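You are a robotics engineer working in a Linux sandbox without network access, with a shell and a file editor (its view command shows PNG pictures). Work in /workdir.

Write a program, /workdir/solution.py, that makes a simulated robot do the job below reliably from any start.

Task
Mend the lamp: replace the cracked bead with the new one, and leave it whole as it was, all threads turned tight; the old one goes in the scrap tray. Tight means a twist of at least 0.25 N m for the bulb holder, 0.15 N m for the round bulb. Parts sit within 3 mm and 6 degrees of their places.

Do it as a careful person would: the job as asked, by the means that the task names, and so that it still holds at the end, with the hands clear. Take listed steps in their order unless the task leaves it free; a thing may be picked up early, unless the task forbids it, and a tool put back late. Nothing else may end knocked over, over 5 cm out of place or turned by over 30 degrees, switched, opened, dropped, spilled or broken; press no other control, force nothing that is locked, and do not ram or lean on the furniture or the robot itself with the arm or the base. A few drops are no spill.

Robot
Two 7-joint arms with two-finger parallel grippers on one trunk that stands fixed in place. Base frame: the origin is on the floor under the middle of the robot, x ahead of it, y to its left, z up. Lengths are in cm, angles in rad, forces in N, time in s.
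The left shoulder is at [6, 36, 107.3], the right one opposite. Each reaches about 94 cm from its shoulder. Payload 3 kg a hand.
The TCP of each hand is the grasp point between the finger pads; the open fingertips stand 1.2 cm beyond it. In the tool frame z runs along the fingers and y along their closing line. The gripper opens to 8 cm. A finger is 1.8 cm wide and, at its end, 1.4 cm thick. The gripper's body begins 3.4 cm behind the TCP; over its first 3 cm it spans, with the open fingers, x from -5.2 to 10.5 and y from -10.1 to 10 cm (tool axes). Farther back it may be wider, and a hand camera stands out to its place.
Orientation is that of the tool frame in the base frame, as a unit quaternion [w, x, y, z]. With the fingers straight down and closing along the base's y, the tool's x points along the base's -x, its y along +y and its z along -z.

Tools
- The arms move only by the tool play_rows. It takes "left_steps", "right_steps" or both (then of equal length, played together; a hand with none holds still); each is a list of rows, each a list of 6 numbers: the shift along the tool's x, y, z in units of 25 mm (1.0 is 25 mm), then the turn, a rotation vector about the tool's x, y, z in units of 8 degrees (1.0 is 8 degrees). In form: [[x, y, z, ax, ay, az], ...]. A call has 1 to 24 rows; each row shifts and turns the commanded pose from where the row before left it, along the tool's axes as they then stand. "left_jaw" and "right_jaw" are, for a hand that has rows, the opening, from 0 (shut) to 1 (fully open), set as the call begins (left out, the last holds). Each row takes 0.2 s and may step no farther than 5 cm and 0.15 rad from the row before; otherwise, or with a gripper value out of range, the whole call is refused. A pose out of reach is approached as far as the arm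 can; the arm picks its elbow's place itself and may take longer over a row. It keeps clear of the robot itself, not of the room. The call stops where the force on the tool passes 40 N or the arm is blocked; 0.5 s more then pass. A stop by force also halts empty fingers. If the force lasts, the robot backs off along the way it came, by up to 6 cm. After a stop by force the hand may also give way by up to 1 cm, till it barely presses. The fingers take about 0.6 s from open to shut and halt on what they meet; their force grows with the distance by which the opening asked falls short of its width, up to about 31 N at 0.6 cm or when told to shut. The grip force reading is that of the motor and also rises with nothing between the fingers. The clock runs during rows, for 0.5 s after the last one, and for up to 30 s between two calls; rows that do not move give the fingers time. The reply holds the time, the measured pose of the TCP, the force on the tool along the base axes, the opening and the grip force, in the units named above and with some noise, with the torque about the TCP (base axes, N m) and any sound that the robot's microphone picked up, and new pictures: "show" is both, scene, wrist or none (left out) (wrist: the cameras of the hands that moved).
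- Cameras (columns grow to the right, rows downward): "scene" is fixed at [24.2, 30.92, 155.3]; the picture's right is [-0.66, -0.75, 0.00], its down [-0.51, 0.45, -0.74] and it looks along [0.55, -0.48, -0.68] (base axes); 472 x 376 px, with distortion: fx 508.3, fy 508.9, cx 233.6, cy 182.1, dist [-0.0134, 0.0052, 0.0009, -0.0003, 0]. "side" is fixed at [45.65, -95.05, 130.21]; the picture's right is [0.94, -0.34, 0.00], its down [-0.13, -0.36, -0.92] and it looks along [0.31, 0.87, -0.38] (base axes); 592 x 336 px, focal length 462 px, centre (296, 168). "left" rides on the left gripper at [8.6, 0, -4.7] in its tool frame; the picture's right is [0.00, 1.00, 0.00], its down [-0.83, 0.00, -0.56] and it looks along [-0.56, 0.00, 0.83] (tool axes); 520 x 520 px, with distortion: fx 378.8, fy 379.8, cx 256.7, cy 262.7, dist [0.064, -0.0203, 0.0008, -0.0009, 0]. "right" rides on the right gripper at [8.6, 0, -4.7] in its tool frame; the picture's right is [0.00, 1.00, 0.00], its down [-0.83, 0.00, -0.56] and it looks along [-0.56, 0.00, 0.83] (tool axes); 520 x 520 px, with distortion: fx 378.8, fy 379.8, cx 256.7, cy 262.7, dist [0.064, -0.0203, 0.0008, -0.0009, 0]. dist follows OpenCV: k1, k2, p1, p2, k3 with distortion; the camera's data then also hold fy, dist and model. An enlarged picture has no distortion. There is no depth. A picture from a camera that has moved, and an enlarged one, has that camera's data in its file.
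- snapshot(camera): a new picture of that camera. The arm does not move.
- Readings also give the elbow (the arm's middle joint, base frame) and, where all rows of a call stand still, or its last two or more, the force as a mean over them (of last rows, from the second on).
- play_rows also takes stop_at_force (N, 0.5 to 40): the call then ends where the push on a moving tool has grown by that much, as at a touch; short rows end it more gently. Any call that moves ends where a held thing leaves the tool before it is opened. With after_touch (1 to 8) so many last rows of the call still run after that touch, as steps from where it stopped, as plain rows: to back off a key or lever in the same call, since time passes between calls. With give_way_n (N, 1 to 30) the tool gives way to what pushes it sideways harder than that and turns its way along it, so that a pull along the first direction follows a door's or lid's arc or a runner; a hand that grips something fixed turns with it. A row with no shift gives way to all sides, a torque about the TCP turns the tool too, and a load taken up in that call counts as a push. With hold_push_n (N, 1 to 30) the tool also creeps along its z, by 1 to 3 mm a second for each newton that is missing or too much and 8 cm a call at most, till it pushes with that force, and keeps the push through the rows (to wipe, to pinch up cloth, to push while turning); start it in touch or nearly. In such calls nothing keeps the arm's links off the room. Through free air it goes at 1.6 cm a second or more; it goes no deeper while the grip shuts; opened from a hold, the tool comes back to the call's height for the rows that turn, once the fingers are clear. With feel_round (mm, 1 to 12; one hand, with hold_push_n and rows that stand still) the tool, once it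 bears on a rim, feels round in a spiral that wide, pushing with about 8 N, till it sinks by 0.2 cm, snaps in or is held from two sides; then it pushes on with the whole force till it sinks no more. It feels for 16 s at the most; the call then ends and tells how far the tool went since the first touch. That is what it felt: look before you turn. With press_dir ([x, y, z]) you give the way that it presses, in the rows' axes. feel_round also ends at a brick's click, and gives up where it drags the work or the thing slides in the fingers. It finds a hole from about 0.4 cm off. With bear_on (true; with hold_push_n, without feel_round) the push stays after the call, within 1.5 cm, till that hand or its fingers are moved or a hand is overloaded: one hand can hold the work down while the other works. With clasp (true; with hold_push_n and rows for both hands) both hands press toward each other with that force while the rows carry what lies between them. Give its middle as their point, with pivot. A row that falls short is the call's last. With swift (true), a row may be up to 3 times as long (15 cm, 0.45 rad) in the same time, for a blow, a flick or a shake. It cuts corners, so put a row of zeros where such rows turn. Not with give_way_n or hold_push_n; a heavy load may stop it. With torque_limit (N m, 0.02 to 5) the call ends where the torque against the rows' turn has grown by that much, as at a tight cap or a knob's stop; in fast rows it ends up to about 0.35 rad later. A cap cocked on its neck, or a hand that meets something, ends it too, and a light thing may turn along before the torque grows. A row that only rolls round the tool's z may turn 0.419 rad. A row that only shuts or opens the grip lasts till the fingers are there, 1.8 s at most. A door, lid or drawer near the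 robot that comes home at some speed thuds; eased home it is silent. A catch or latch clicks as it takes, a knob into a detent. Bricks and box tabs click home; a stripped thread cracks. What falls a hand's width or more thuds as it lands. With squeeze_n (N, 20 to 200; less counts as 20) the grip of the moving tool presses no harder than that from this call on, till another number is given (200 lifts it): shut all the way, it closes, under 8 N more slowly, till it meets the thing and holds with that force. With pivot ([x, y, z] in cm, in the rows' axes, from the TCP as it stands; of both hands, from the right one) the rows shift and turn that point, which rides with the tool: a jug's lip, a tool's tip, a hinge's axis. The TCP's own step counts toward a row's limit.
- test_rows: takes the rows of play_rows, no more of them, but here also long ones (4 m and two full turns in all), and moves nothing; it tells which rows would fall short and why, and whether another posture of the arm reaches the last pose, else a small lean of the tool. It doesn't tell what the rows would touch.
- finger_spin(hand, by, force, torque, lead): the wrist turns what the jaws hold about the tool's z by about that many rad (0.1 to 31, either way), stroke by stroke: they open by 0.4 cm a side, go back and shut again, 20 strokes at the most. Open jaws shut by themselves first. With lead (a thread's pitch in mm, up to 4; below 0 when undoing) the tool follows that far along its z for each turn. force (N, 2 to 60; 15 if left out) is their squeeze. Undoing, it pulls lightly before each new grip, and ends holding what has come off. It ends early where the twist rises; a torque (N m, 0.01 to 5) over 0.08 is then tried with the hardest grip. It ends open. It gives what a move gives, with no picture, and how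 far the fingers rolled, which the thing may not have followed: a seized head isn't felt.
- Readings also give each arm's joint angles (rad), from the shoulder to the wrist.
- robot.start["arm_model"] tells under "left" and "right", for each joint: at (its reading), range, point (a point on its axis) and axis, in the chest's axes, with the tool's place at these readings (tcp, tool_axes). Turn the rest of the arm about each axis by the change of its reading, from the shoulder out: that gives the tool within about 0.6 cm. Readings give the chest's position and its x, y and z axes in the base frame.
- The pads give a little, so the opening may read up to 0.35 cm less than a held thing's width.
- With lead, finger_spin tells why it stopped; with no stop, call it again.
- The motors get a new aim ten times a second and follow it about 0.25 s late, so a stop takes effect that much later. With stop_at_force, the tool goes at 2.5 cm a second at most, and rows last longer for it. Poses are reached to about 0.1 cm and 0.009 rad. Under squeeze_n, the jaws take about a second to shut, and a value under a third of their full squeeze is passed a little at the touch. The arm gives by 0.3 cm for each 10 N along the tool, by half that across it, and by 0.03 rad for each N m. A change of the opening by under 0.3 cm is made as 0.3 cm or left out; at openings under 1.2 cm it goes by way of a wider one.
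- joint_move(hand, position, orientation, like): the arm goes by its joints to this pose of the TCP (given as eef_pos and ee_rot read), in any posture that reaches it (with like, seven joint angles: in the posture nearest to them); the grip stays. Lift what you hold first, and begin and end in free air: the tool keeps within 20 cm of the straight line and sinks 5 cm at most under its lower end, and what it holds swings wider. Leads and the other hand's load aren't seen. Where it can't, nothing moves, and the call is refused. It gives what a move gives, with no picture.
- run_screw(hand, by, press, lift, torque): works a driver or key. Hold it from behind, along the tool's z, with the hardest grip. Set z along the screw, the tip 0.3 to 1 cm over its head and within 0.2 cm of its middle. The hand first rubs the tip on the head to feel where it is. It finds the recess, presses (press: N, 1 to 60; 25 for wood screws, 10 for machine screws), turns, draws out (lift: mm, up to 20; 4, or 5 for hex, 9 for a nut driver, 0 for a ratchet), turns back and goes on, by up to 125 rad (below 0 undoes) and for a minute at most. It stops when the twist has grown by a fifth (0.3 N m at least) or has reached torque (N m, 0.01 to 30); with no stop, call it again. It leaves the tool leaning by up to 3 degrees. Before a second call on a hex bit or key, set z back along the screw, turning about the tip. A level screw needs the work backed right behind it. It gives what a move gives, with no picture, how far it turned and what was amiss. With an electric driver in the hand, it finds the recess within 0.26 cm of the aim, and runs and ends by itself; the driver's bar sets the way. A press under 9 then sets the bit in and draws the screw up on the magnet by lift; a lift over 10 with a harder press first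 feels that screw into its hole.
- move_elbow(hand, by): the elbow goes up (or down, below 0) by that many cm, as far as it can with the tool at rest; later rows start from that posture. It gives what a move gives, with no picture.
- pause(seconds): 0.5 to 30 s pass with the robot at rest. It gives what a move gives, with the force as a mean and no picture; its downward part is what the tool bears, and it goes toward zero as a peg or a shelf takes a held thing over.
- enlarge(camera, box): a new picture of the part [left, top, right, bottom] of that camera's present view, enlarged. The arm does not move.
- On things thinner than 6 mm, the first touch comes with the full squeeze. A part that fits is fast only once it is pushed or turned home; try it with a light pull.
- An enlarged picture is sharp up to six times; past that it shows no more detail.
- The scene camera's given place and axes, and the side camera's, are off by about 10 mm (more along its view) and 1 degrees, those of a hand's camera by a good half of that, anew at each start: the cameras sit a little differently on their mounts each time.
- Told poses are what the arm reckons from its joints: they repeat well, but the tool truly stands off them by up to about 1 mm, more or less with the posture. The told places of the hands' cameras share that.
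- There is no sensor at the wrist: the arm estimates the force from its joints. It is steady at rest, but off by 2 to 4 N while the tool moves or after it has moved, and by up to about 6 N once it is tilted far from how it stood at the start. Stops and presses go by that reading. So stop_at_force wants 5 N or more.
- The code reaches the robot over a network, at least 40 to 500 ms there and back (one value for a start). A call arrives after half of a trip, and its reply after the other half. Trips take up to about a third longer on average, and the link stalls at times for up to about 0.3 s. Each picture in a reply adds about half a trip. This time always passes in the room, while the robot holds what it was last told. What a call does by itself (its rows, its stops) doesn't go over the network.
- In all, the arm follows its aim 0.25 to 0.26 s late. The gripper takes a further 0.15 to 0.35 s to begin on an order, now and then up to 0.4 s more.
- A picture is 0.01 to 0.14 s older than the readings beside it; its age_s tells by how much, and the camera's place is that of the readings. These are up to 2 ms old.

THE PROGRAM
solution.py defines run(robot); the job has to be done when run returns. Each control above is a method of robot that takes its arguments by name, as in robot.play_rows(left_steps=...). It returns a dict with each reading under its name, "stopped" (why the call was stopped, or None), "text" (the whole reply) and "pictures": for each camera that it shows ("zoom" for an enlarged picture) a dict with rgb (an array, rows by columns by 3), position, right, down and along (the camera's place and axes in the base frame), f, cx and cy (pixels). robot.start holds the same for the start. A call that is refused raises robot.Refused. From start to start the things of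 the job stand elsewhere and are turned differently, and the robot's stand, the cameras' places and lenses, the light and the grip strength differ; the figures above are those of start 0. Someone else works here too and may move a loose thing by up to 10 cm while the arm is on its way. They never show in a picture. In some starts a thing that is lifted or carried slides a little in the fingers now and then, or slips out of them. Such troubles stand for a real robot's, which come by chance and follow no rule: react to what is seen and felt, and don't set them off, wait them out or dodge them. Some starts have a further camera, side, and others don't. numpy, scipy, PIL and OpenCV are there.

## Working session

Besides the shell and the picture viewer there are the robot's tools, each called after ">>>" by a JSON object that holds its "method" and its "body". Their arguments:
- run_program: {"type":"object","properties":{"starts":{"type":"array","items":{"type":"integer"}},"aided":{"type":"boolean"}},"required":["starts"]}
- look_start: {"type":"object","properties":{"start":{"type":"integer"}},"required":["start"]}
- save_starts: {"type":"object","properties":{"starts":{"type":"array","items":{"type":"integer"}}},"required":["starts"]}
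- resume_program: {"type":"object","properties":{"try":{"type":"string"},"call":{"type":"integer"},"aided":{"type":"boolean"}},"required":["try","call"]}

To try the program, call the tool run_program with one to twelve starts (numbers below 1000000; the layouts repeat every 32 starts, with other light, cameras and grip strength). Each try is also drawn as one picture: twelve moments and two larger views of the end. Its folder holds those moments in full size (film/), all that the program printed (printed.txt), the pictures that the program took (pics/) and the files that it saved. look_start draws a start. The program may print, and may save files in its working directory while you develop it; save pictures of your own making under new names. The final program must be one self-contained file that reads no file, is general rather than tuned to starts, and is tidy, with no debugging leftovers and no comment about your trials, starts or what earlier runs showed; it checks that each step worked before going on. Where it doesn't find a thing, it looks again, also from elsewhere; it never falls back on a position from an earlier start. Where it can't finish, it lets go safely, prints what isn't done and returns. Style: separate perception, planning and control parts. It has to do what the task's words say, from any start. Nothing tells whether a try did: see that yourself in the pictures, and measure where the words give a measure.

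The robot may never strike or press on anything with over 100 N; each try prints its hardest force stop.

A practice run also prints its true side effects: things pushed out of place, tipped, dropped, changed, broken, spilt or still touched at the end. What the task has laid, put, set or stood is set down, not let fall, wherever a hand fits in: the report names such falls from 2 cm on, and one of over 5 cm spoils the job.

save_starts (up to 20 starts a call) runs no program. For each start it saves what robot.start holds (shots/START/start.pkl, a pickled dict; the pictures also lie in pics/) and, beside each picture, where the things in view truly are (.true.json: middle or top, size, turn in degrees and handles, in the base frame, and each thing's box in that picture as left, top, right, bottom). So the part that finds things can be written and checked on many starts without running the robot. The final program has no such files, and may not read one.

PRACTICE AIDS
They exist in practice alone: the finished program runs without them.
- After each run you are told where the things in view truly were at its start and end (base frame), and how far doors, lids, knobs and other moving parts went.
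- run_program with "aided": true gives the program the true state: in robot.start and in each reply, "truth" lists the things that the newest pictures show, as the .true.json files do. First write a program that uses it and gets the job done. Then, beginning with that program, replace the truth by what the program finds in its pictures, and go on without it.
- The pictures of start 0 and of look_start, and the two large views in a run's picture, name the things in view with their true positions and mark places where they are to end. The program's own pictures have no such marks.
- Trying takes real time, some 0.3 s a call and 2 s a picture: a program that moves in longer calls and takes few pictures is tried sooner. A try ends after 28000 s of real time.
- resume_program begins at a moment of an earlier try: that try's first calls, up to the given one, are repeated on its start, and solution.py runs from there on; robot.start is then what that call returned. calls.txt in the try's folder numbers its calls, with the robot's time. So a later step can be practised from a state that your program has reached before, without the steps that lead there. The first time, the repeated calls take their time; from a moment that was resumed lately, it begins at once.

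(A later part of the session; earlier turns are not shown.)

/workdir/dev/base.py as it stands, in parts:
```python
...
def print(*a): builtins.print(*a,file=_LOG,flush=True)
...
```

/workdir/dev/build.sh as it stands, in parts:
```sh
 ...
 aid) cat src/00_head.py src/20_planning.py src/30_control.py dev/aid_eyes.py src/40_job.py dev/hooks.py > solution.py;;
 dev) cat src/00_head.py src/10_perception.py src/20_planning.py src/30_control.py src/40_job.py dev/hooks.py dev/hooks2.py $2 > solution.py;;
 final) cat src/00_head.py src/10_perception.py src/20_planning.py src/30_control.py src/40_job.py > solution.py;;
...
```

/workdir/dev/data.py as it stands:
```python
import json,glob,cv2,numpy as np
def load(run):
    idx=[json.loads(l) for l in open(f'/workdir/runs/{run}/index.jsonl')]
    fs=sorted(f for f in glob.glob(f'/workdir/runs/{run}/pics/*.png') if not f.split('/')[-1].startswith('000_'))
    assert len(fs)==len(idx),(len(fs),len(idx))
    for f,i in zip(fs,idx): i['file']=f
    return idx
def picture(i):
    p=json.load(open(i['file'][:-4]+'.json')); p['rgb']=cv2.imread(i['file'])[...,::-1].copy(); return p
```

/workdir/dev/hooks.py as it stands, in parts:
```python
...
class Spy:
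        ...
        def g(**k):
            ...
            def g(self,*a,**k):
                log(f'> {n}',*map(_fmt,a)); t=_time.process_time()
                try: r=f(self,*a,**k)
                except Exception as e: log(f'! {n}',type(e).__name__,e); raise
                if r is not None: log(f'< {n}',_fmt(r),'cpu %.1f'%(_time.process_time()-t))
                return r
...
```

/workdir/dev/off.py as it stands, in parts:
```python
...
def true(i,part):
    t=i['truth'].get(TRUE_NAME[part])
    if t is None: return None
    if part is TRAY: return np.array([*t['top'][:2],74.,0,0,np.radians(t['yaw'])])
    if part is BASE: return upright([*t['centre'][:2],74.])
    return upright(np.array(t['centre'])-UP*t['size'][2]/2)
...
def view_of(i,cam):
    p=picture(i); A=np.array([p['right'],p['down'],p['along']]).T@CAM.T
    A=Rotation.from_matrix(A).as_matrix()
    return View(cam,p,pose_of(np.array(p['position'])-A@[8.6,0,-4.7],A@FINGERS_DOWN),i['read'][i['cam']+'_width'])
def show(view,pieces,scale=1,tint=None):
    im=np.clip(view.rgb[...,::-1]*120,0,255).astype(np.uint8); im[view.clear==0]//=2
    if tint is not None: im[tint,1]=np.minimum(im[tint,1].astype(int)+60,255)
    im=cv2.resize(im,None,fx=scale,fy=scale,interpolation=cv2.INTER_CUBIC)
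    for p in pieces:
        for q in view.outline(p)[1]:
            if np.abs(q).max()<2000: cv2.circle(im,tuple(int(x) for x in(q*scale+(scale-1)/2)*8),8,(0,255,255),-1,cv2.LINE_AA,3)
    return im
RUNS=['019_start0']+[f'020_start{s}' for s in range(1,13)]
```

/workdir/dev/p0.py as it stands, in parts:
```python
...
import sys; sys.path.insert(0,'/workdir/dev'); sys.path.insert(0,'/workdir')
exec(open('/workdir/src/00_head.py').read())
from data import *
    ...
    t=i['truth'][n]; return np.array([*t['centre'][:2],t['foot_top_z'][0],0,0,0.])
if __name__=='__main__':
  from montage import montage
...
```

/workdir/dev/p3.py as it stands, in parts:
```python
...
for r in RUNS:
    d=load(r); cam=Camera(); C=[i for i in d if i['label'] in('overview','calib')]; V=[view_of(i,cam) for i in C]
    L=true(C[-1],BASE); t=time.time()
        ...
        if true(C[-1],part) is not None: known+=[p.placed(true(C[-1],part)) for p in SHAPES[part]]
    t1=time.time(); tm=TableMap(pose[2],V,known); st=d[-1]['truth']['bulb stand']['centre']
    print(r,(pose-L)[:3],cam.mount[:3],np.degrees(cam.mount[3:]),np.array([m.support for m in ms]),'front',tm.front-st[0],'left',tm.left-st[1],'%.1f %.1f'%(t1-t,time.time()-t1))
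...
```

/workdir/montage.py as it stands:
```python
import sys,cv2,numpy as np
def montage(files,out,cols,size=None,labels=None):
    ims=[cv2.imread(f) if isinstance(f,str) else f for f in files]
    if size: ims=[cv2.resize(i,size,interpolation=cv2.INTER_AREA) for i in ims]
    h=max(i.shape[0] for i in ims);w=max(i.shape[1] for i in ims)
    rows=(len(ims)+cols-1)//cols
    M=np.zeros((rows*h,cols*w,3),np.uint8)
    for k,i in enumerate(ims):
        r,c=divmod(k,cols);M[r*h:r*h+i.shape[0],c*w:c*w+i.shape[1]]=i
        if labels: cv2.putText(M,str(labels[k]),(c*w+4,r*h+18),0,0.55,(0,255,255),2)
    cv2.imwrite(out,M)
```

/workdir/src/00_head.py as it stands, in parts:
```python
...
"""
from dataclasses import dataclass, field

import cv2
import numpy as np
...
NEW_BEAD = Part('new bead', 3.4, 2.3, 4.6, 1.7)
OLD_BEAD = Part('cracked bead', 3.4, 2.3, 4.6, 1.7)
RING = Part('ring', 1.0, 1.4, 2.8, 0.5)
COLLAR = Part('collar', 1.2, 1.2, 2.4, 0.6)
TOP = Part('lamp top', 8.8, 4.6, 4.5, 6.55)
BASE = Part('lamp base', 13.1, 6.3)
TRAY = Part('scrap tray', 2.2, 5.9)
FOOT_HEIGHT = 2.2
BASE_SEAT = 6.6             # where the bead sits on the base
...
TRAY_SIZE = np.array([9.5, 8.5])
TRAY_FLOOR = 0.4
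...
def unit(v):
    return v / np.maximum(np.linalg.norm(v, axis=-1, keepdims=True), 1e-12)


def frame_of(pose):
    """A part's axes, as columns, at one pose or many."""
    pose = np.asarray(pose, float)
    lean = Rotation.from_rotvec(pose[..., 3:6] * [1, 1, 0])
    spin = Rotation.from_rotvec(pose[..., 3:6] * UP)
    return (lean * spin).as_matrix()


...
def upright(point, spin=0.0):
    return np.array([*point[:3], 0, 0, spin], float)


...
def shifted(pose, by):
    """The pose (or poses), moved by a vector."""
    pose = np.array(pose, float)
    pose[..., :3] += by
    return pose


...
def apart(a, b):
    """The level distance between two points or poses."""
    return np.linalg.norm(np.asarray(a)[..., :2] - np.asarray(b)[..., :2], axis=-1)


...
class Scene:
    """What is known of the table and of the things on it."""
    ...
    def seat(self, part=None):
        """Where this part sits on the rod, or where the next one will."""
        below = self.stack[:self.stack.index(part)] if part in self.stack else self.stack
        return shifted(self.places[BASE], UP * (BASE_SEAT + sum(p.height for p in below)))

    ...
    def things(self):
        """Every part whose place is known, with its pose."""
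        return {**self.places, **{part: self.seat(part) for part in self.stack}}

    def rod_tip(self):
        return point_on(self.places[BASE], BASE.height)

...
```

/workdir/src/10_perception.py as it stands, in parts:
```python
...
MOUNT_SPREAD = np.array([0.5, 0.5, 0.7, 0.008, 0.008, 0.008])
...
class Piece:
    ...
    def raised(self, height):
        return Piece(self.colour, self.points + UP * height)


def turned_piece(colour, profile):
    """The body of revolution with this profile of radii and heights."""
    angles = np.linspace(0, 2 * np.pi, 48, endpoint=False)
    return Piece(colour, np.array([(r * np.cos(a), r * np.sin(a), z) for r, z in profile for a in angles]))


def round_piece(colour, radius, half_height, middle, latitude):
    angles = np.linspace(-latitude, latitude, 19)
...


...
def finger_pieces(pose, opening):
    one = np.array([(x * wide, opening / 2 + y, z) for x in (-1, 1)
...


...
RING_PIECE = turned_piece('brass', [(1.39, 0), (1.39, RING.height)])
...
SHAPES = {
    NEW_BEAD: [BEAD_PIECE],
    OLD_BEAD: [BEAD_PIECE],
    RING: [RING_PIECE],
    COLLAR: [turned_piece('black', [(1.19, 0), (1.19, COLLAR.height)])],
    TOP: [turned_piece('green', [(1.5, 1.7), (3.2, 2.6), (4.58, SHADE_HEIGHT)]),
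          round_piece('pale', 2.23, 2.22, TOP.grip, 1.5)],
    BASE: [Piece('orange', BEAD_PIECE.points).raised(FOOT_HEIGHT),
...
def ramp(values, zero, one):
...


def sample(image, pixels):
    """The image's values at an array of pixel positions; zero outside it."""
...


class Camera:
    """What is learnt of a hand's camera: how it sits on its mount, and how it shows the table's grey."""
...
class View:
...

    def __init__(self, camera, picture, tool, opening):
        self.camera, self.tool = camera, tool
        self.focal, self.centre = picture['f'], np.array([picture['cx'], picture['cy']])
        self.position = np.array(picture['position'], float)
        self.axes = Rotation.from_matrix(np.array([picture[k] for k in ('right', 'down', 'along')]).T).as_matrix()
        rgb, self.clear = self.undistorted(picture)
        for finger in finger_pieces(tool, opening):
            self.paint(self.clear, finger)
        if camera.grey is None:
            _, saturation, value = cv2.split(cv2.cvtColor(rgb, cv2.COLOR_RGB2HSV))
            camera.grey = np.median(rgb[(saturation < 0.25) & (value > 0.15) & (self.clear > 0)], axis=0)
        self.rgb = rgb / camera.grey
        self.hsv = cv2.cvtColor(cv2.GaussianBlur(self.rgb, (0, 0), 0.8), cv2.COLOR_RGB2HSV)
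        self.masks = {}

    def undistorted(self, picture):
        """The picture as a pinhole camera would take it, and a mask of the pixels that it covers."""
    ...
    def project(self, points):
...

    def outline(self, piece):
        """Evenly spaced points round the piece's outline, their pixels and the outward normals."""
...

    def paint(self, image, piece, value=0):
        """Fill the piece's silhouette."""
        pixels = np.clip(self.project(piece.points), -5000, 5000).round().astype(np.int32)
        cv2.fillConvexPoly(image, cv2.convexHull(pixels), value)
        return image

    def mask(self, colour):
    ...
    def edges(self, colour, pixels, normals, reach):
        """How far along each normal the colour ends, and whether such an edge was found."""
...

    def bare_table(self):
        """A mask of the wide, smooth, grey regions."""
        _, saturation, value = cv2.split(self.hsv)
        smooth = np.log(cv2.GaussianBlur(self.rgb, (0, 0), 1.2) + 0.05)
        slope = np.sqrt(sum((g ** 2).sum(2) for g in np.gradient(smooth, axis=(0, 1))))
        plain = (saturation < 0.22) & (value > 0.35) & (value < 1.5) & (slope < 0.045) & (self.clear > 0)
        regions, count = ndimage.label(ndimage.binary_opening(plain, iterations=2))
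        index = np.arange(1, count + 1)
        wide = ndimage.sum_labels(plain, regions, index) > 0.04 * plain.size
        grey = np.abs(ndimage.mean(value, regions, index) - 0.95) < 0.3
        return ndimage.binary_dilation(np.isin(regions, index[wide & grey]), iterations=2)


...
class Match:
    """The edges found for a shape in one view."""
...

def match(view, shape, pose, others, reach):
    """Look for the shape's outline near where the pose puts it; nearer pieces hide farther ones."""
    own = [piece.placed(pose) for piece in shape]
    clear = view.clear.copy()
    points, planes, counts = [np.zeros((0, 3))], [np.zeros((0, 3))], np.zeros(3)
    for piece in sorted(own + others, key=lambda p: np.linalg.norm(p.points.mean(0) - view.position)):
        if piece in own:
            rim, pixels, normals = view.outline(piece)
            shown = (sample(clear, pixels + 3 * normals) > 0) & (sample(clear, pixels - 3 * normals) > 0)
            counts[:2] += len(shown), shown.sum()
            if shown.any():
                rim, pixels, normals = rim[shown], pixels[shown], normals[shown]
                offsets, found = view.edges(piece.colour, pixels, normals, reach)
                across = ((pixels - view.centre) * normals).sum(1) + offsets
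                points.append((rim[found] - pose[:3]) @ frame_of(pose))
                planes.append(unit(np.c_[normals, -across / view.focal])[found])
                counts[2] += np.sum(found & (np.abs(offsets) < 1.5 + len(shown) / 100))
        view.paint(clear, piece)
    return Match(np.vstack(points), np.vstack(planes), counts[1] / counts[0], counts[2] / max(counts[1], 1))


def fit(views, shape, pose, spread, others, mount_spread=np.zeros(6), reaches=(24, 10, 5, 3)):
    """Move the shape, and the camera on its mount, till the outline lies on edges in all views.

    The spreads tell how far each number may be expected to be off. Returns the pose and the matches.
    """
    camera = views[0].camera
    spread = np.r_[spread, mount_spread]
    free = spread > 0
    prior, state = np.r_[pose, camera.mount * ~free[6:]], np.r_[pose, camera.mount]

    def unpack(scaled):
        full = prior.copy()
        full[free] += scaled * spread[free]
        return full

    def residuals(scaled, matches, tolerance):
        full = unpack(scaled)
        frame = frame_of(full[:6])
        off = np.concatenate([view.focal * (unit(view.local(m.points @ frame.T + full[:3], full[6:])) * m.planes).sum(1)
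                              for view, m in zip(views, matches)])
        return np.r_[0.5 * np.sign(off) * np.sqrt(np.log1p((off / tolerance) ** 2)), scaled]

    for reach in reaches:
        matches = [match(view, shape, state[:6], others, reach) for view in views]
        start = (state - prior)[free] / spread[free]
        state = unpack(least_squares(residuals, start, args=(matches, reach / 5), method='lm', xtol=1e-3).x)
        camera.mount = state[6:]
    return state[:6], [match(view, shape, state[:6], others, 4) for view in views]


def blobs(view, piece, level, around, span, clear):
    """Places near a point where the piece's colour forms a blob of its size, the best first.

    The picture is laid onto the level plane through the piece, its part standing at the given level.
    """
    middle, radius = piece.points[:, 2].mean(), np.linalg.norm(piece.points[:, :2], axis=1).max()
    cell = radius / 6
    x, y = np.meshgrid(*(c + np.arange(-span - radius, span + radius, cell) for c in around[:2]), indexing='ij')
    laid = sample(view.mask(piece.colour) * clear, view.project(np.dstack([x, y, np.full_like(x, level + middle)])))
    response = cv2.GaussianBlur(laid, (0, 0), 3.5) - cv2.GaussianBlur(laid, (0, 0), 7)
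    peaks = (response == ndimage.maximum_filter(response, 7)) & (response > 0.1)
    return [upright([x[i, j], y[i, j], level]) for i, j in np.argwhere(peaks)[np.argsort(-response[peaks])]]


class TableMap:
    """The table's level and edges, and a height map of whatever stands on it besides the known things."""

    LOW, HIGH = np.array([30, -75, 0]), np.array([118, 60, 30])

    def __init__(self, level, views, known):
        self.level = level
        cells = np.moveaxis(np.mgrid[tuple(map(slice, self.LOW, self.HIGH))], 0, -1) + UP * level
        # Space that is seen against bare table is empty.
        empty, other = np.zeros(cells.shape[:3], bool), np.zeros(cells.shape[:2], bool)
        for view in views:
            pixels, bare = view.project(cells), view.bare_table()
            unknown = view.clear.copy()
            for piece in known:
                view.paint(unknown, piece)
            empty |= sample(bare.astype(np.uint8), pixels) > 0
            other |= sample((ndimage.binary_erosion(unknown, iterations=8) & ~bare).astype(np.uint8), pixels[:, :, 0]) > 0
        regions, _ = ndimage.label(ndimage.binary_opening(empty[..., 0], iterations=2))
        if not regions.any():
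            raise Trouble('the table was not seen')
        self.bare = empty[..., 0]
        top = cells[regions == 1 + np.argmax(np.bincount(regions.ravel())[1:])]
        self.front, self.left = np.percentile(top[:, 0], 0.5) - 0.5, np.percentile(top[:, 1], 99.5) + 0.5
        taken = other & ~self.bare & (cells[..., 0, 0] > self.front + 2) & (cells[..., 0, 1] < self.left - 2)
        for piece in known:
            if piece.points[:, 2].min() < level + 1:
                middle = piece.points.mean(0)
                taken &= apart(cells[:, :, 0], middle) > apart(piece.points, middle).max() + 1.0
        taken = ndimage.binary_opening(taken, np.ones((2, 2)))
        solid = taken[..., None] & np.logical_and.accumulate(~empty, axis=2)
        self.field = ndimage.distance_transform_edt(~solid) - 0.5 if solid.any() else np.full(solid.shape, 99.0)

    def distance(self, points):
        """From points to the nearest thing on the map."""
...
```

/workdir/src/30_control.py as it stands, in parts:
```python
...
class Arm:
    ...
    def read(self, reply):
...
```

View /workdir/view/m.png

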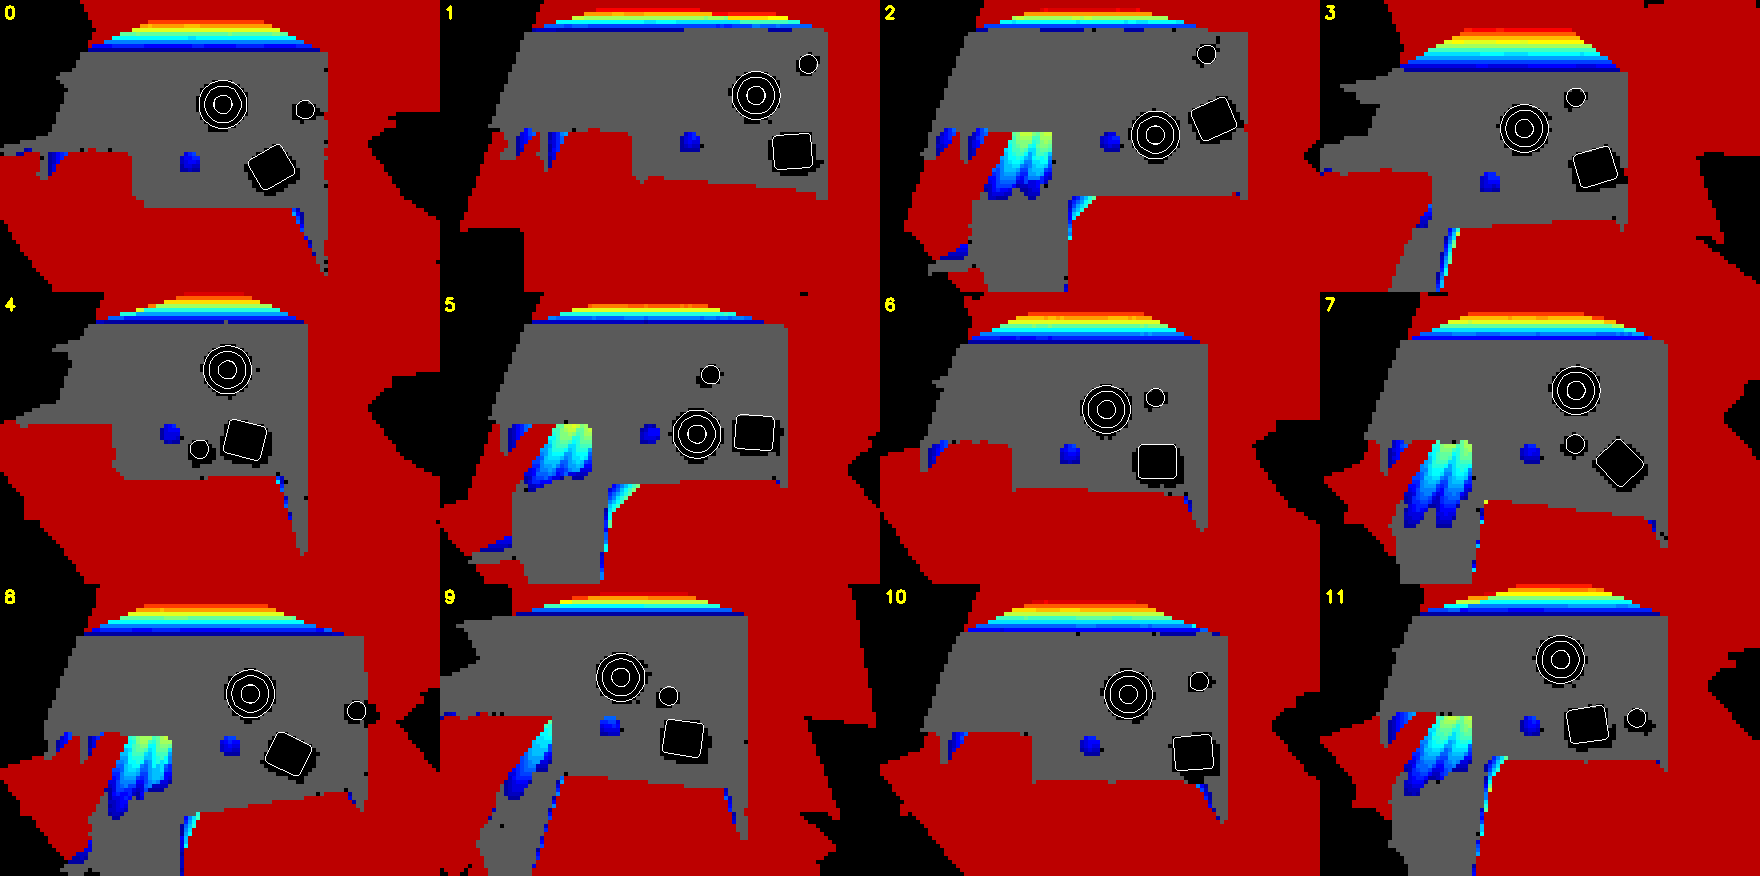

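View /workdir/view/m2.png

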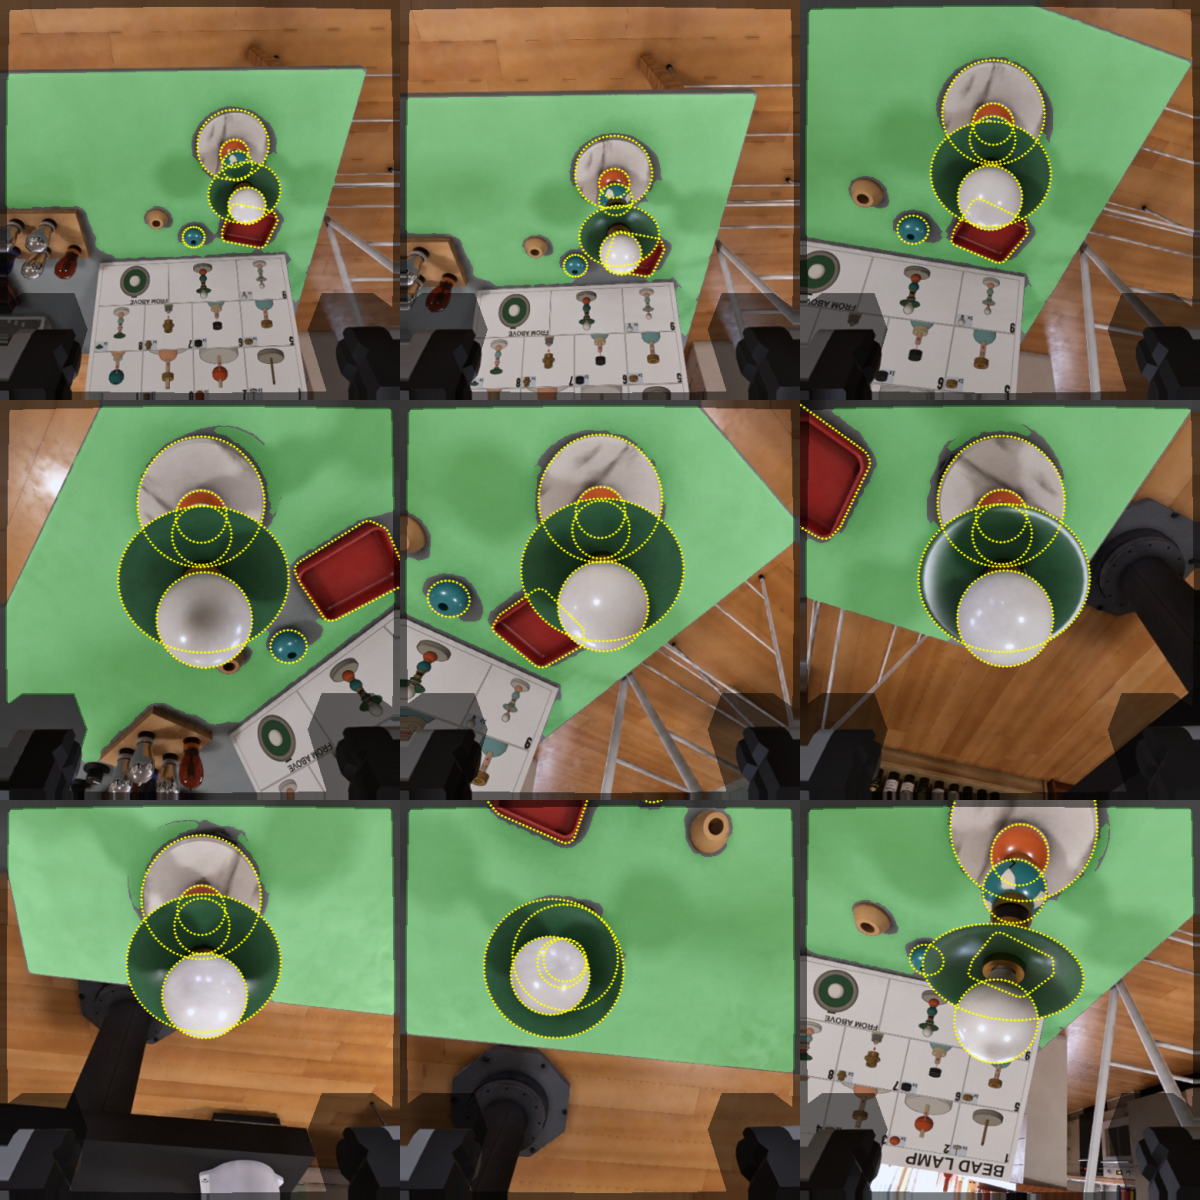

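```bash
cd /workdir && python - <<'E'
s=open('src/10_perception.py').read()
def rep(a,b):
    global s
    assert s.count(a)==1,(s.count(a),a); s=s.replace(a,b)
rep('''    def __init__(self, camera, picture, tool, opening):
        self.camera, self.tool = camera, tool
''','''    def __init__(self, camera, picture, tool, opening):
        self.camera, self.tool = camera, tool
        self.foreground = finger_pieces(tool, opening)
''')
rep('''        rgb, self.clear = self.undistorted(picture)
        for finger in finger_pieces(tool, opening):
            self.paint(self.clear, finger)
''','''        rgb, self.covered = self.undistorted(picture)
''')
rep("(value > 0.15) & (self.clear > 0)]","(value > 0.15) & (self.clear() > 0)]")
rep('''    def paint(self, image, piece, value=0):
        """Fill the piece's silhouette."""
        pixels = np.clip(self.project(piece.points), -5000, 5000).round().astype(np.int32)
        cv2.fillConvexPoly(image, cv2.convexHull(pixels), value)
        return image
''','''    def clear(self, pieces=()):
        """A mask of the pixels outside the fingers, what they hold, and these pieces."""
        mask = self.covered.copy()
        for piece in [*self.foreground, *pieces]:
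            pixels = np.clip(self.project(piece.points), -5000, 5000).round().astype(np.int32)
            cv2.fillConvexPoly(mask, cv2.convexHull(pixels), 0)
        return mask

    def hidden(self, points, piece):
        """Which of the points lie behind the piece."""
        _, rim, normals = self.outline(piece)
        inside = (self.project(points) @ normals.T - (rim * normals).sum(1)).max(1) < 3
        farther = np.linalg.norm(points - self.position, axis=1) > np.linalg.norm(piece.points.mean(0) - self.position)
        return inside & farther & (points[:, 2] < piece.points[:, 2].max() - 0.15)
''')
rep("(slope < 0.045) & (self.clear > 0)","(slope < 0.045) & (self.clear() > 0)")
a=s.index('def match('); b=s.index('def fit(')
s=s[:a]+'''def match(view, shape, pose, others, reach):
    """Look for the shape's outline near where the pose puts it."""
    own, clear = [piece.placed(pose) for piece in shape], view.clear()
    points, planes = [np.zeros((0, 3))], [np.zeros((0, 3))]
    whole = shown = supported = 0
    for piece in own:
        rim, pixels, normals = view.outline(piece)
        seen = (sample(clear, pixels + 3 * normals) > 0) & (sample(clear, pixels - 3 * normals) > 0)
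        for other in own + others:
            if other is not piece and seen.any():
                seen &= ~view.hidden(rim, other)
        whole, shown = whole + len(seen), shown + seen.sum()
        if seen.any():
            rim, pixels, normals = rim[seen], pixels[seen], normals[seen]
            offsets, found = view.edges(piece.colour, pixels, normals, reach)
            across = ((pixels - view.centre) * normals).sum(1) + offsets
            points.append((rim[found] - pose[:3]) @ frame_of(pose))
            planes.append(unit(np.c_[normals, -across / view.focal])[found])
            supported += np.sum(found & (np.abs(offsets) < 1.3 + len(seen) / 70))
    return Match(np.vstack(points), np.vstack(planes), shown / whole, supported / max(shown, 1))


'''+s[b:]
a=s.index('def blobs('); b=s.index('class TableMap')
s=s[:a]+'''def blobs(view, piece, height, around, span, clear):
    """Points at this height near another, where the piece's colour forms a blob of its size; the best first."""
    radius = np.linalg.norm(piece.points[:, :2], axis=1).max()
    x, y = np.meshgrid(*(c + np.arange(-span - radius, span + radius, radius / 5) for c in around[:2]))
    plane = np.dstack([x, y, np.full_like(x, height)])
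    laid = sample(view.mask(piece.colour) * clear, view.project(plane))
    response = cv2.GaussianBlur(laid, (0, 0), 3) - cv2.GaussianBlur(laid, (0, 0), 6)
    peaks = (response == ndimage.maximum_filter(response, 7)) & (response > 0.1)
    return plane[peaks][np.argsort(-response[peaks])]


'''+s[b:]
rep('''            unknown = view.clear.copy()
            for piece in known:
                view.paint(unknown, piece)
            empty |= sample(bare.astype(np.uint8), pixels) > 0
            other |= sample((ndimage.binary_erosion(unknown, iterations=8) & ~bare).astype(np.uint8), pixels[:, :, 0]) > 0
''','''            unknown = ndimage.binary_erosion(view.clear(known), iterations=8) & ~bare
            empty |= sample(bare.astype(np.uint8), pixels) > 0
            other |= sample(unknown.astype(np.uint8), pixels[:, :, 0]) > 0
''')
rep('''        top = cells[regions == 1 + np.argmax(np.bincount(regions.ravel())[1:])]
''','''        ground = cells[:, :, 0]
        top = ground[regions == 1 + np.argmax(np.bincount(regions.ravel())[1:])]
''')
rep("(cells[..., 0, 0] > self.front + 2) & (cells[..., 0, 1] < self.left - 2)","(ground[..., 0] > self.front + 2) & (ground[..., 1] < self.left - 2)")
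rep("apart(cells[:, :, 0], middle)","apart(ground, middle)")
rep('''          round_piece('pale', 2.23, 2.22, TOP.grip, 1.5)],''','''          round_piece('pale', 2.23, 2.22, TOP.grip, 1.5),
          turned_piece('brass', [(1.3, 0), (1.3, 1.7)])],''')
s+='''
    def is_open(self, point):
        """Could a part lie here?"""
        on_table = point[0] > self.front - 1 and point[1] < self.left + 1
        return on_table and self.distance(np.array([[*point[:2], self.level]]))[0] > 0.3


@dataclass
class Sighting:
    pose: np.ndarray
    support: float


class Eyes:
    """Finds the things of the scene in views."""

    GOOD = 0.55             # the support from which a fit counts
    # Besides upright, a dropped part may come to rest at these tilts.
    TILTS = {TOP: np.radians([52, 126]), RING: [np.pi / 2], COLLAR: [np.pi / 2]}

    def __init__(self, scene):
        self.scene = scene

    def shape(self, part):
        if part is not BASE:
            return SHAPES[part]
        shape = SHAPES[BASE] + [RING_PIECE.raised(BASE_SEAT - RING.height)]
        covered = BASE_SEAT + sum(p.height for p in self.scene.stack)
        if covered < BASE.height:
            shape.append(turned_piece('brass', [(0.5, covered), (0.5, BASE.height - 0.15), (0.38, BASE.height)]))
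        return shape

    def pieces(self, without=()):
        return [piece.placed(pose) for part, pose in self.scene.things().items() if part not in without
                for piece in self.shape(part)]

    def whole_lamp(self):
        """The base and all that is on it, as one shape."""
        shape, height = self.shape(BASE), BASE_SEAT
        for part in self.scene.stack:
            shape = shape + [piece.raised(height) for piece in SHAPES[part]]
            height += part.height
        return shape

    def find_lamp(self, views):
        """The whole lamp's pose, from views in which the table's level is not known yet."""
        shape = self.whole_lamp()
        bead, shade = (next(p for p in shape if p.colour == colour) for colour in ('orange', 'green'))
        guesses = []
        for view in views:
            for level in view.position[2] - np.arange(30, 70, 2.0):
                beads, shades = (blobs(view, p, level + p.points[:, 2].mean(), view.position, 50, view.clear())[:4]
                                 for p in (bead, shade))
                guesses += [(apart(a, b), upright([*a[:2], level])) for a in beads for b in shades]
        for _, guess in sorted(guesses, key=lambda g: g[0])[:6]:
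            pose, matches = fit(views, shape, guess, [2, 2, 2, 0, 0, 0], [], MOUNT_SPREAD)
            if any(m.shown > 0.3 and m.support > self.GOOD for m in matches):
                return pose
            views[0].camera.mount = np.zeros(6)
        return None

    def calibrate(self, views, spread):
        """Fit the camera's mount to views of the lamp, whose place is known to the given spread."""
        pose, matches = fit(views, self.whole_lamp(), self.scene.places[BASE], [spread] * 3 + [0] * 3,
                            self.pieces((BASE, TRAY, *self.scene.stack)), MOUNT_SPREAD, (40, 24, 10, 5, 3))
        return Sighting(pose, float(np.median([m.support for m in matches])))

    def refine(self, view, part, pose, spread, reaches=(24, 10, 5, 3)):
        pose, (found,) = fit([view], self.shape(part), pose, spread, self.pieces((part, TRAY)), reaches=reaches)
        return Sighting(pose, found.support * float(ramp(found.shown, 0.1, 0.3)))

    def resting(self, part, point, tilt, way):
        """The pose in which the part rests at this tilt, with its first piece over the point."""
        pose = np.array([0, 0, 0, -tilt * np.sin(way), tilt * np.cos(way), way])
        placed = [piece.placed(pose).points for piece in SHAPES[part]]
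        level = self.scene.table.level if part in (BASE, TRAY) else self.scene.level_at(point)
        return shifted(pose, [*(point - placed[0].mean(0))[:2], level - np.vstack(placed)[:, 2].min()])

    def find(self, view, part, around, span):
        """The best sighting of a thing that rests within the span of a point, or None."""
        key, table = SHAPES[part][0], self.scene.table
        clear = view.clear([p for p in self.pieces((part,)) if p.colour == key.colour])
        points = [p for rise in (0, FOOT_HEIGHT)
                  for p in blobs(view, key, table.level + rise + key.points[:, 2].mean(), around, span, clear)
                  if table.is_open(p) and abs(self.resting(part, p, 0, 0)[2] - table.level - rise) < 1][:5]
        spins = np.arange(6) * np.pi / 6 if part is TRAY else [0]
        spread = [1.5, 1.5, 0.12, 0, 0, 0.3 * (part is TRAY)]
        found = [self.refine(view, part, self.resting(part, p, 0, spin), spread) for p in points for spin in spins]
        if all(s.support < 0.8 for s in found):
            found += [self.refine(view, part, self.resting(part, p, tilt, way), [1.5, 1.5, 0.2, 0.2, 0.2, 0])
                      for p in points[:2] for tilt in self.TILTS.get(part, ()) for way in np.arange(8) * np.pi / 4]
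        found = [s for s in found if s.support > self.GOOD and self.looks_right(view, part, s.pose)]
        return max(found, key=lambda s: s.support - 0.01 * apart(s.pose, around), default=None)

    def looks_right(self, view, part, pose):
        """Is the silhouette filled with the part's colour? Only the cracked bead has pale chips."""
        key = SHAPES[part][0].placed(pose)
        clear = view.clear([p.placed(pose) for p in SHAPES[part][1:] if part is TOP])
        inside = ndimage.binary_erosion(view.clear([key]) < clear, iterations=2)
        self.fill = view.mask(key.colour)[inside].mean() if inside.any() else 0
        self.chips = ndimage.binary_opening(inside & (view.mask('pale') > 0.5) & (view.hsv[..., 0] < 80), iterations=1).sum() / max(inside.sum(), 1)
        return True

    def on_rod(self, view, part):
        """A sighting of the part on top of the stack, or None."""
        spread = [0.15, 0.15, 0.6 if part is TOP else 0.1, 0, 0, 0]
        found = self.refine(view, part, self.scene.seat(part), spread, (24, 10, 5, 3) if part is TOP else (6, 4, 3))
        return found if found.support > self.GOOD else None
'''
open('src/10_perception.py','w').write(s)
s=open('src/00_head.py').read()
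rep('''    def rod_tip(self):''','''    def level_at(self, point):
        """The height of what a small part rests on here: the lamp's foot, the tray's floor or the table."""
        if apart(point, self.places[BASE]) < BASE.radius - 0.3:
            return self.table.level + FOOT_HEIGHT
        return self.table.level + TRAY_FLOOR * self.in_tray(point)

    def in_tray(self, point):
        tray = self.places.get(TRAY)
        return tray is not None and bool(np.all(np.abs((point[:3] - tray[:3]) @ frame_of(tray))[:2] < TRAY_SIZE / 2))

    def rod_tip(self):''')
open('src/00_head.py','w').write(s)
s=open('dev/off.py').read()
rep("im[view.clear==0]//=2","im[view.clear()==0]//=2")
open('dev/off.py','w').write(s)
E
cat > dev/p4.py <<'E'
from off import *
import time
def setup(r):
    d=load(r); cam=Camera(); C=[i for i in d if i['label'] in('overview','calib')]; V=[view_of(i,cam) for i in C]
    sc=Scene(stack=[OLD_BEAD,RING,COLLAR,TOP]); E=Eyes(sc); L=true(C[-1],BASE); t=time.time()
    p=E.find_lamp(V[:2]); t1=time.time()
    sc.places[BASE]=p; 
    for k in (3,len(V)):
        s=E.calibrate(V[:k],1.5); sc.places[BASE]=s.pose
    sc.table=TableMap(s.pose[2],V,E.pieces()); t2=time.time(); o=[]
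    for part in(TRAY,NEW_BEAD):
        F=[f for v in V for f in [E.find(v,part,s.pose,45)] if f]
        o.append('%s %d '%(part.name,len(F))+' '.join('%.2f/%.1f'%(f.support,apart(f.pose,true(C[-1],part))) for f in F))
        sc.places[part]=max(F,key=lambda f:f.support).pose
    sc.table=TableMap(s.pose[2],V,E.pieces()); st=d[-1]['truth']['bulb stand']['centre']
    if __name__=='__main__': print(r,(p-L)[:3],(s.pose-L)[:3],'%.2f'%s.support,sc.table.front-st[0],sc.table.left-st[1],'%.1f %.1f %.1f'%(t1-t,t2-t1,time.time()-t2),'\n   ','\n    '.join(o))
    return cam,sc
if __name__=='__main__':
    pickle.dump({r:setup(r) for r in RUNS},open('/workdir/dev/setup.pkl','wb'))
E
cd dev && time python p4.py
```

```text
Traceback (most recent call last):
  File "/workdir/dev/p4.py", line 19, in <module>
    pickle.dump({r:setup(r) for r in RUNS},open('/workdir/dev/setup.pkl','wb'))
                   ~~~~~^^^
  File "/workdir/dev/p4.py", line 14, in setup
    sc.places[part]=max(F,key=lambda f:f.support).pose
                    ~~~^^^^^^^^^^^^^^^^^^^^^^^^^^
ValueError: max() iterable argument is empty

real	0m2.472s
user	0m2.507s
sys	0m0.188s
```

```bash
cd /workdir && python - <<'E'
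s=open('src/10_perception.py').read()
def rep(a,b):
    global s
    assert s.count(a)==1,(s.count(a),a); s=s.replace(a,b)
a=s.index('    def is_open('); b=s.index('@dataclass\nclass Sighting')
s=s[:a].rstrip()+'\n\n\n'+s[b:]
rep('''                  if table.is_open(p) and abs(self.resting(part, p, 0, 0)[2] - table.level - rise) < 1][:5]''',
'''                  if abs(self.resting(part, p, 0, 0)[2] - table.level - rise) < 1 and self.on_table(view, part, p)][:5]''')
rep('''    def looks_right(''','''    def on_table(self, view, part, point):
        """Is there bare table round the point, or the lamp's foot or the tray under it?"""
        angles = np.linspace(0, 2 * np.pi, 32, endpoint=False)
        around = view.project(point + (1.3 * part.radius + 0.6) * np.c_[np.cos(angles), np.sin(angles), 0 * angles])
        bare = sample(view.bare_table, around).sum() / max(sample(view.clear(), around).sum(), 8)
        return bare > 0.2 or self.scene.level_at(point) > self.scene.table.level

    def looks_right(''')
rep('''    def bare_table(self):''','''    @cached_property
    def bare_table(self):''')
rep("return ndimage.binary_dilation(np.isin(regions, index[wide & grey]), iterations=2)","return ndimage.binary_dilation(np.isin(regions, index[wide & grey]), iterations=2).astype(np.uint8)")
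rep('''            pixels, bare = view.project(cells), view.bare_table()
            unknown = ndimage.binary_erosion(view.clear(known), iterations=8) & ~bare
            empty |= sample(bare.astype(np.uint8), pixels) > 0
''','''            pixels = view.project(cells)
            unknown = ndimage.binary_erosion(view.clear(known), iterations=8) & (view.bare_table == 0)
            empty |= sample(view.bare_table, pixels) > 0
''')
open('src/10_perception.py','w').write(s)
s=open('src/00_head.py').read()
rep("from dataclasses import dataclass, field\n","from dataclasses import dataclass, field\nfrom functools import cached_property\n")
open('src/00_head.py','w').write(s)
E
cd dev && time python p4.py
```

```text
019_start0 [-0.04 -0.95 -0.8 ] [ 0.01 -0.16 -0.01] 0.93 -27.5 34.5 0.3 1.5 1.7 
    scrap tray 8 0.75/0.4 0.75/0.4 0.78/0.4 0.83/0.6 0.95/0.4 0.77/0.6 0.83/0.5 0.63/0.4
    new bead 6 1.00/0.1 1.00/0.2 0.93/0.2 0.93/0.3 0.96/0.3 1.00/0.4
020_start1 [-0.01 -0.01  0.12] [-0.03  0.02 -0.02] 0.89 -28.5 34.5 0.3 1.5 1.5 
    scrap tray 7 0.82/1.2 0.79/0.3 0.97/0.3 0.73/0.2 1.00/0.3 1.00/0.1 0.83/0.0
    new bead 5 0.96/0.2 0.97/0.2 0.97/0.2 0.94/0.2 1.00/0.2
020_start2 [-0.01 -0.21 -0.46] [-0.14  0.14 -0.11] 0.89 -28.5 34.5 0.3 1.5 1.9 
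    scrap tray 7 0.96/0.2 0.98/0.2 0.94/0.2 1.00/0.2 0.90/0.3 1.00/0.3 0.96/0.7
    new bead 5 1.00/0.2 1.00/0.1 1.00/0.1 1.00/0.0 1.00/0.1
020_start3 [ 0.1  -0.1  -1.31] [ 0.15 -0.03  0.08] 0.95 -27.5 34.5 0.3 1.4 1.8 
    scrap tray 7 0.79/0.2 0.70/0.2 0.71/0.2 0.78/0.2 0.80/0.1 0.91/0.3 0.71/0.2
    new bead 7 0.96/0.1 1.00/0.2 1.00/0.2 1.00/0.2 0.98/0.1 1.00/0.2 1.00/0.2
020_start4 [-0.31  0.28  0.93] [ 0.07 -0.11 -0.03] 0.90 -27.5 34.5 0.3 1.4 1.4 
    scrap tray 5 1.00/0.4 0.97/0.4 0.80/0.2 0.82/0.3 0.98/0.0
    new bead 6 1.00/0.1 0.88/0.1 0.88/0.1 1.00/0.0 1.00/0.1 1.00/0.1
020_start5 [ 0.02 -0.31 -0.78] [ 0.13 -0.05 -0.02] 0.93 -27.5 34.5 0.3 1.5 2.1 
    scrap tray 8 0.69/0.2 0.70/0.1 0.90/0.2 0.92/0.2 0.83/0.4 1.00/0.3 0.96/0.2 0.85/0.4
    new bead 6 0.96/0.1 1.00/0.2 1.00/0.2 1.00/0.2 1.00/0.2 1.00/0.1
020_start6 [ 0.16 -0.16 -0.52] [0.11 0.04 0.03] 0.95 -27.5 34.5 0.4 1.6 1.8 
    scrap tray 8 0.63/0.4 0.63/0.3 0.68/0.3 0.71/1.4 0.89/0.3 0.88/0.1 0.98/0.2 0.57/0.3
    new bead 7 0.96/0.0 0.96/0.1 0.97/0.1 1.00/0.1 0.97/0.2 1.00/0.2 1.00/0.1
020_start7 [-0.87 -0.11  0.34] [-0.17 -0.07 -0.11] 0.93 -28.5 34.5 0.4 1.6 1.6 
    scrap tray 6 0.95/0.6 0.91/0.5 0.95/0.3 0.74/0.0 0.95/0.3 1.00/0.1
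    new bead 5 1.00/0.4 1.00/0.3 1.00/0.3 0.97/0.2 1.00/0.2
020_start8 [-0.17  0.02 -0.49] [ 0.08 -0.13  0.01] 0.91 -27.5 34.5 0.4 1.6 1.8 
    scrap tray 7 0.69/1.1 0.75/0.4 0.83/0.4 0.60/0.5 0.97/0.3 0.98/0.1 1.00/0.2
    new bead 5 1.00/0.1 1.00/0.1 0.96/0.2 0.92/0.2 0.96/0.3
020_start9 [ 0.04 -0.11 -0.1 ] [0.03 0.03 0.06] 0.95 -27.5 34.5 0.4 1.6 1.9 
    scrap tray 7 0.78/0.1 0.68/0.1 0.71/0.0 0.76/0.1 0.93/0.4 1.00/0.8 0.57/0.1
    new bead 8 0.92/0.1 0.96/0.1 0.93/0.1 1.00/0.1 1.00/0.1 0.98/0.1 1.00/0.1 0.95/0.2
020_start10 [-0.14  0.29 -0.  ] [-0.09  0.   -0.03] 0.96 -28.5 34.5 0.4 1.5 1.7 
    scrap tray 7 0.72/0.5 0.71/0.4 0.60/0.3 0.77/0.3 0.68/0.4 0.81/0.3 0.60/0.2
    new bead 7 1.00/0.2 1.00/0.1 0.97/0.2 0.97/0.1 1.00/0.2 1.00/0.1 0.95/0.1
020_start11 [-0.23 -0.38  0.95] [0.   0.08 0.07] 0.91 -27.5 34.5 0.4 1.5 1.5 
    scrap tray 7 0.92/0.3 0.86/0.3 0.97/0.2 0.74/0.2 1.00/0.2 1.00/0.2 0.57/0.4
    new bead 6 0.96/0.1 1.00/0.1 0.96/0.1 1.00/0.1 0.94/0.2 0.92/0.2
020_start12 [-0.51  0.14 -0.47] [-0.    0.12 -0.05] 0.87 -28.5 34.5 0.4 1.5 1.7 
    scrap tray 8 0.95/0.3 0.85/0.3 0.85/0.0 1.00/0.1 1.00/0.1 0.97/0.1 1.00/0.1 1.00/0.2
    new bead 6 1.00/0.1 0.96/0.2 0.97/0.1 1.00/0.1 0.96/0.1 1.00/0.1
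real	0m49.079s
user	0m49.232s
sys	0m0.422s
```

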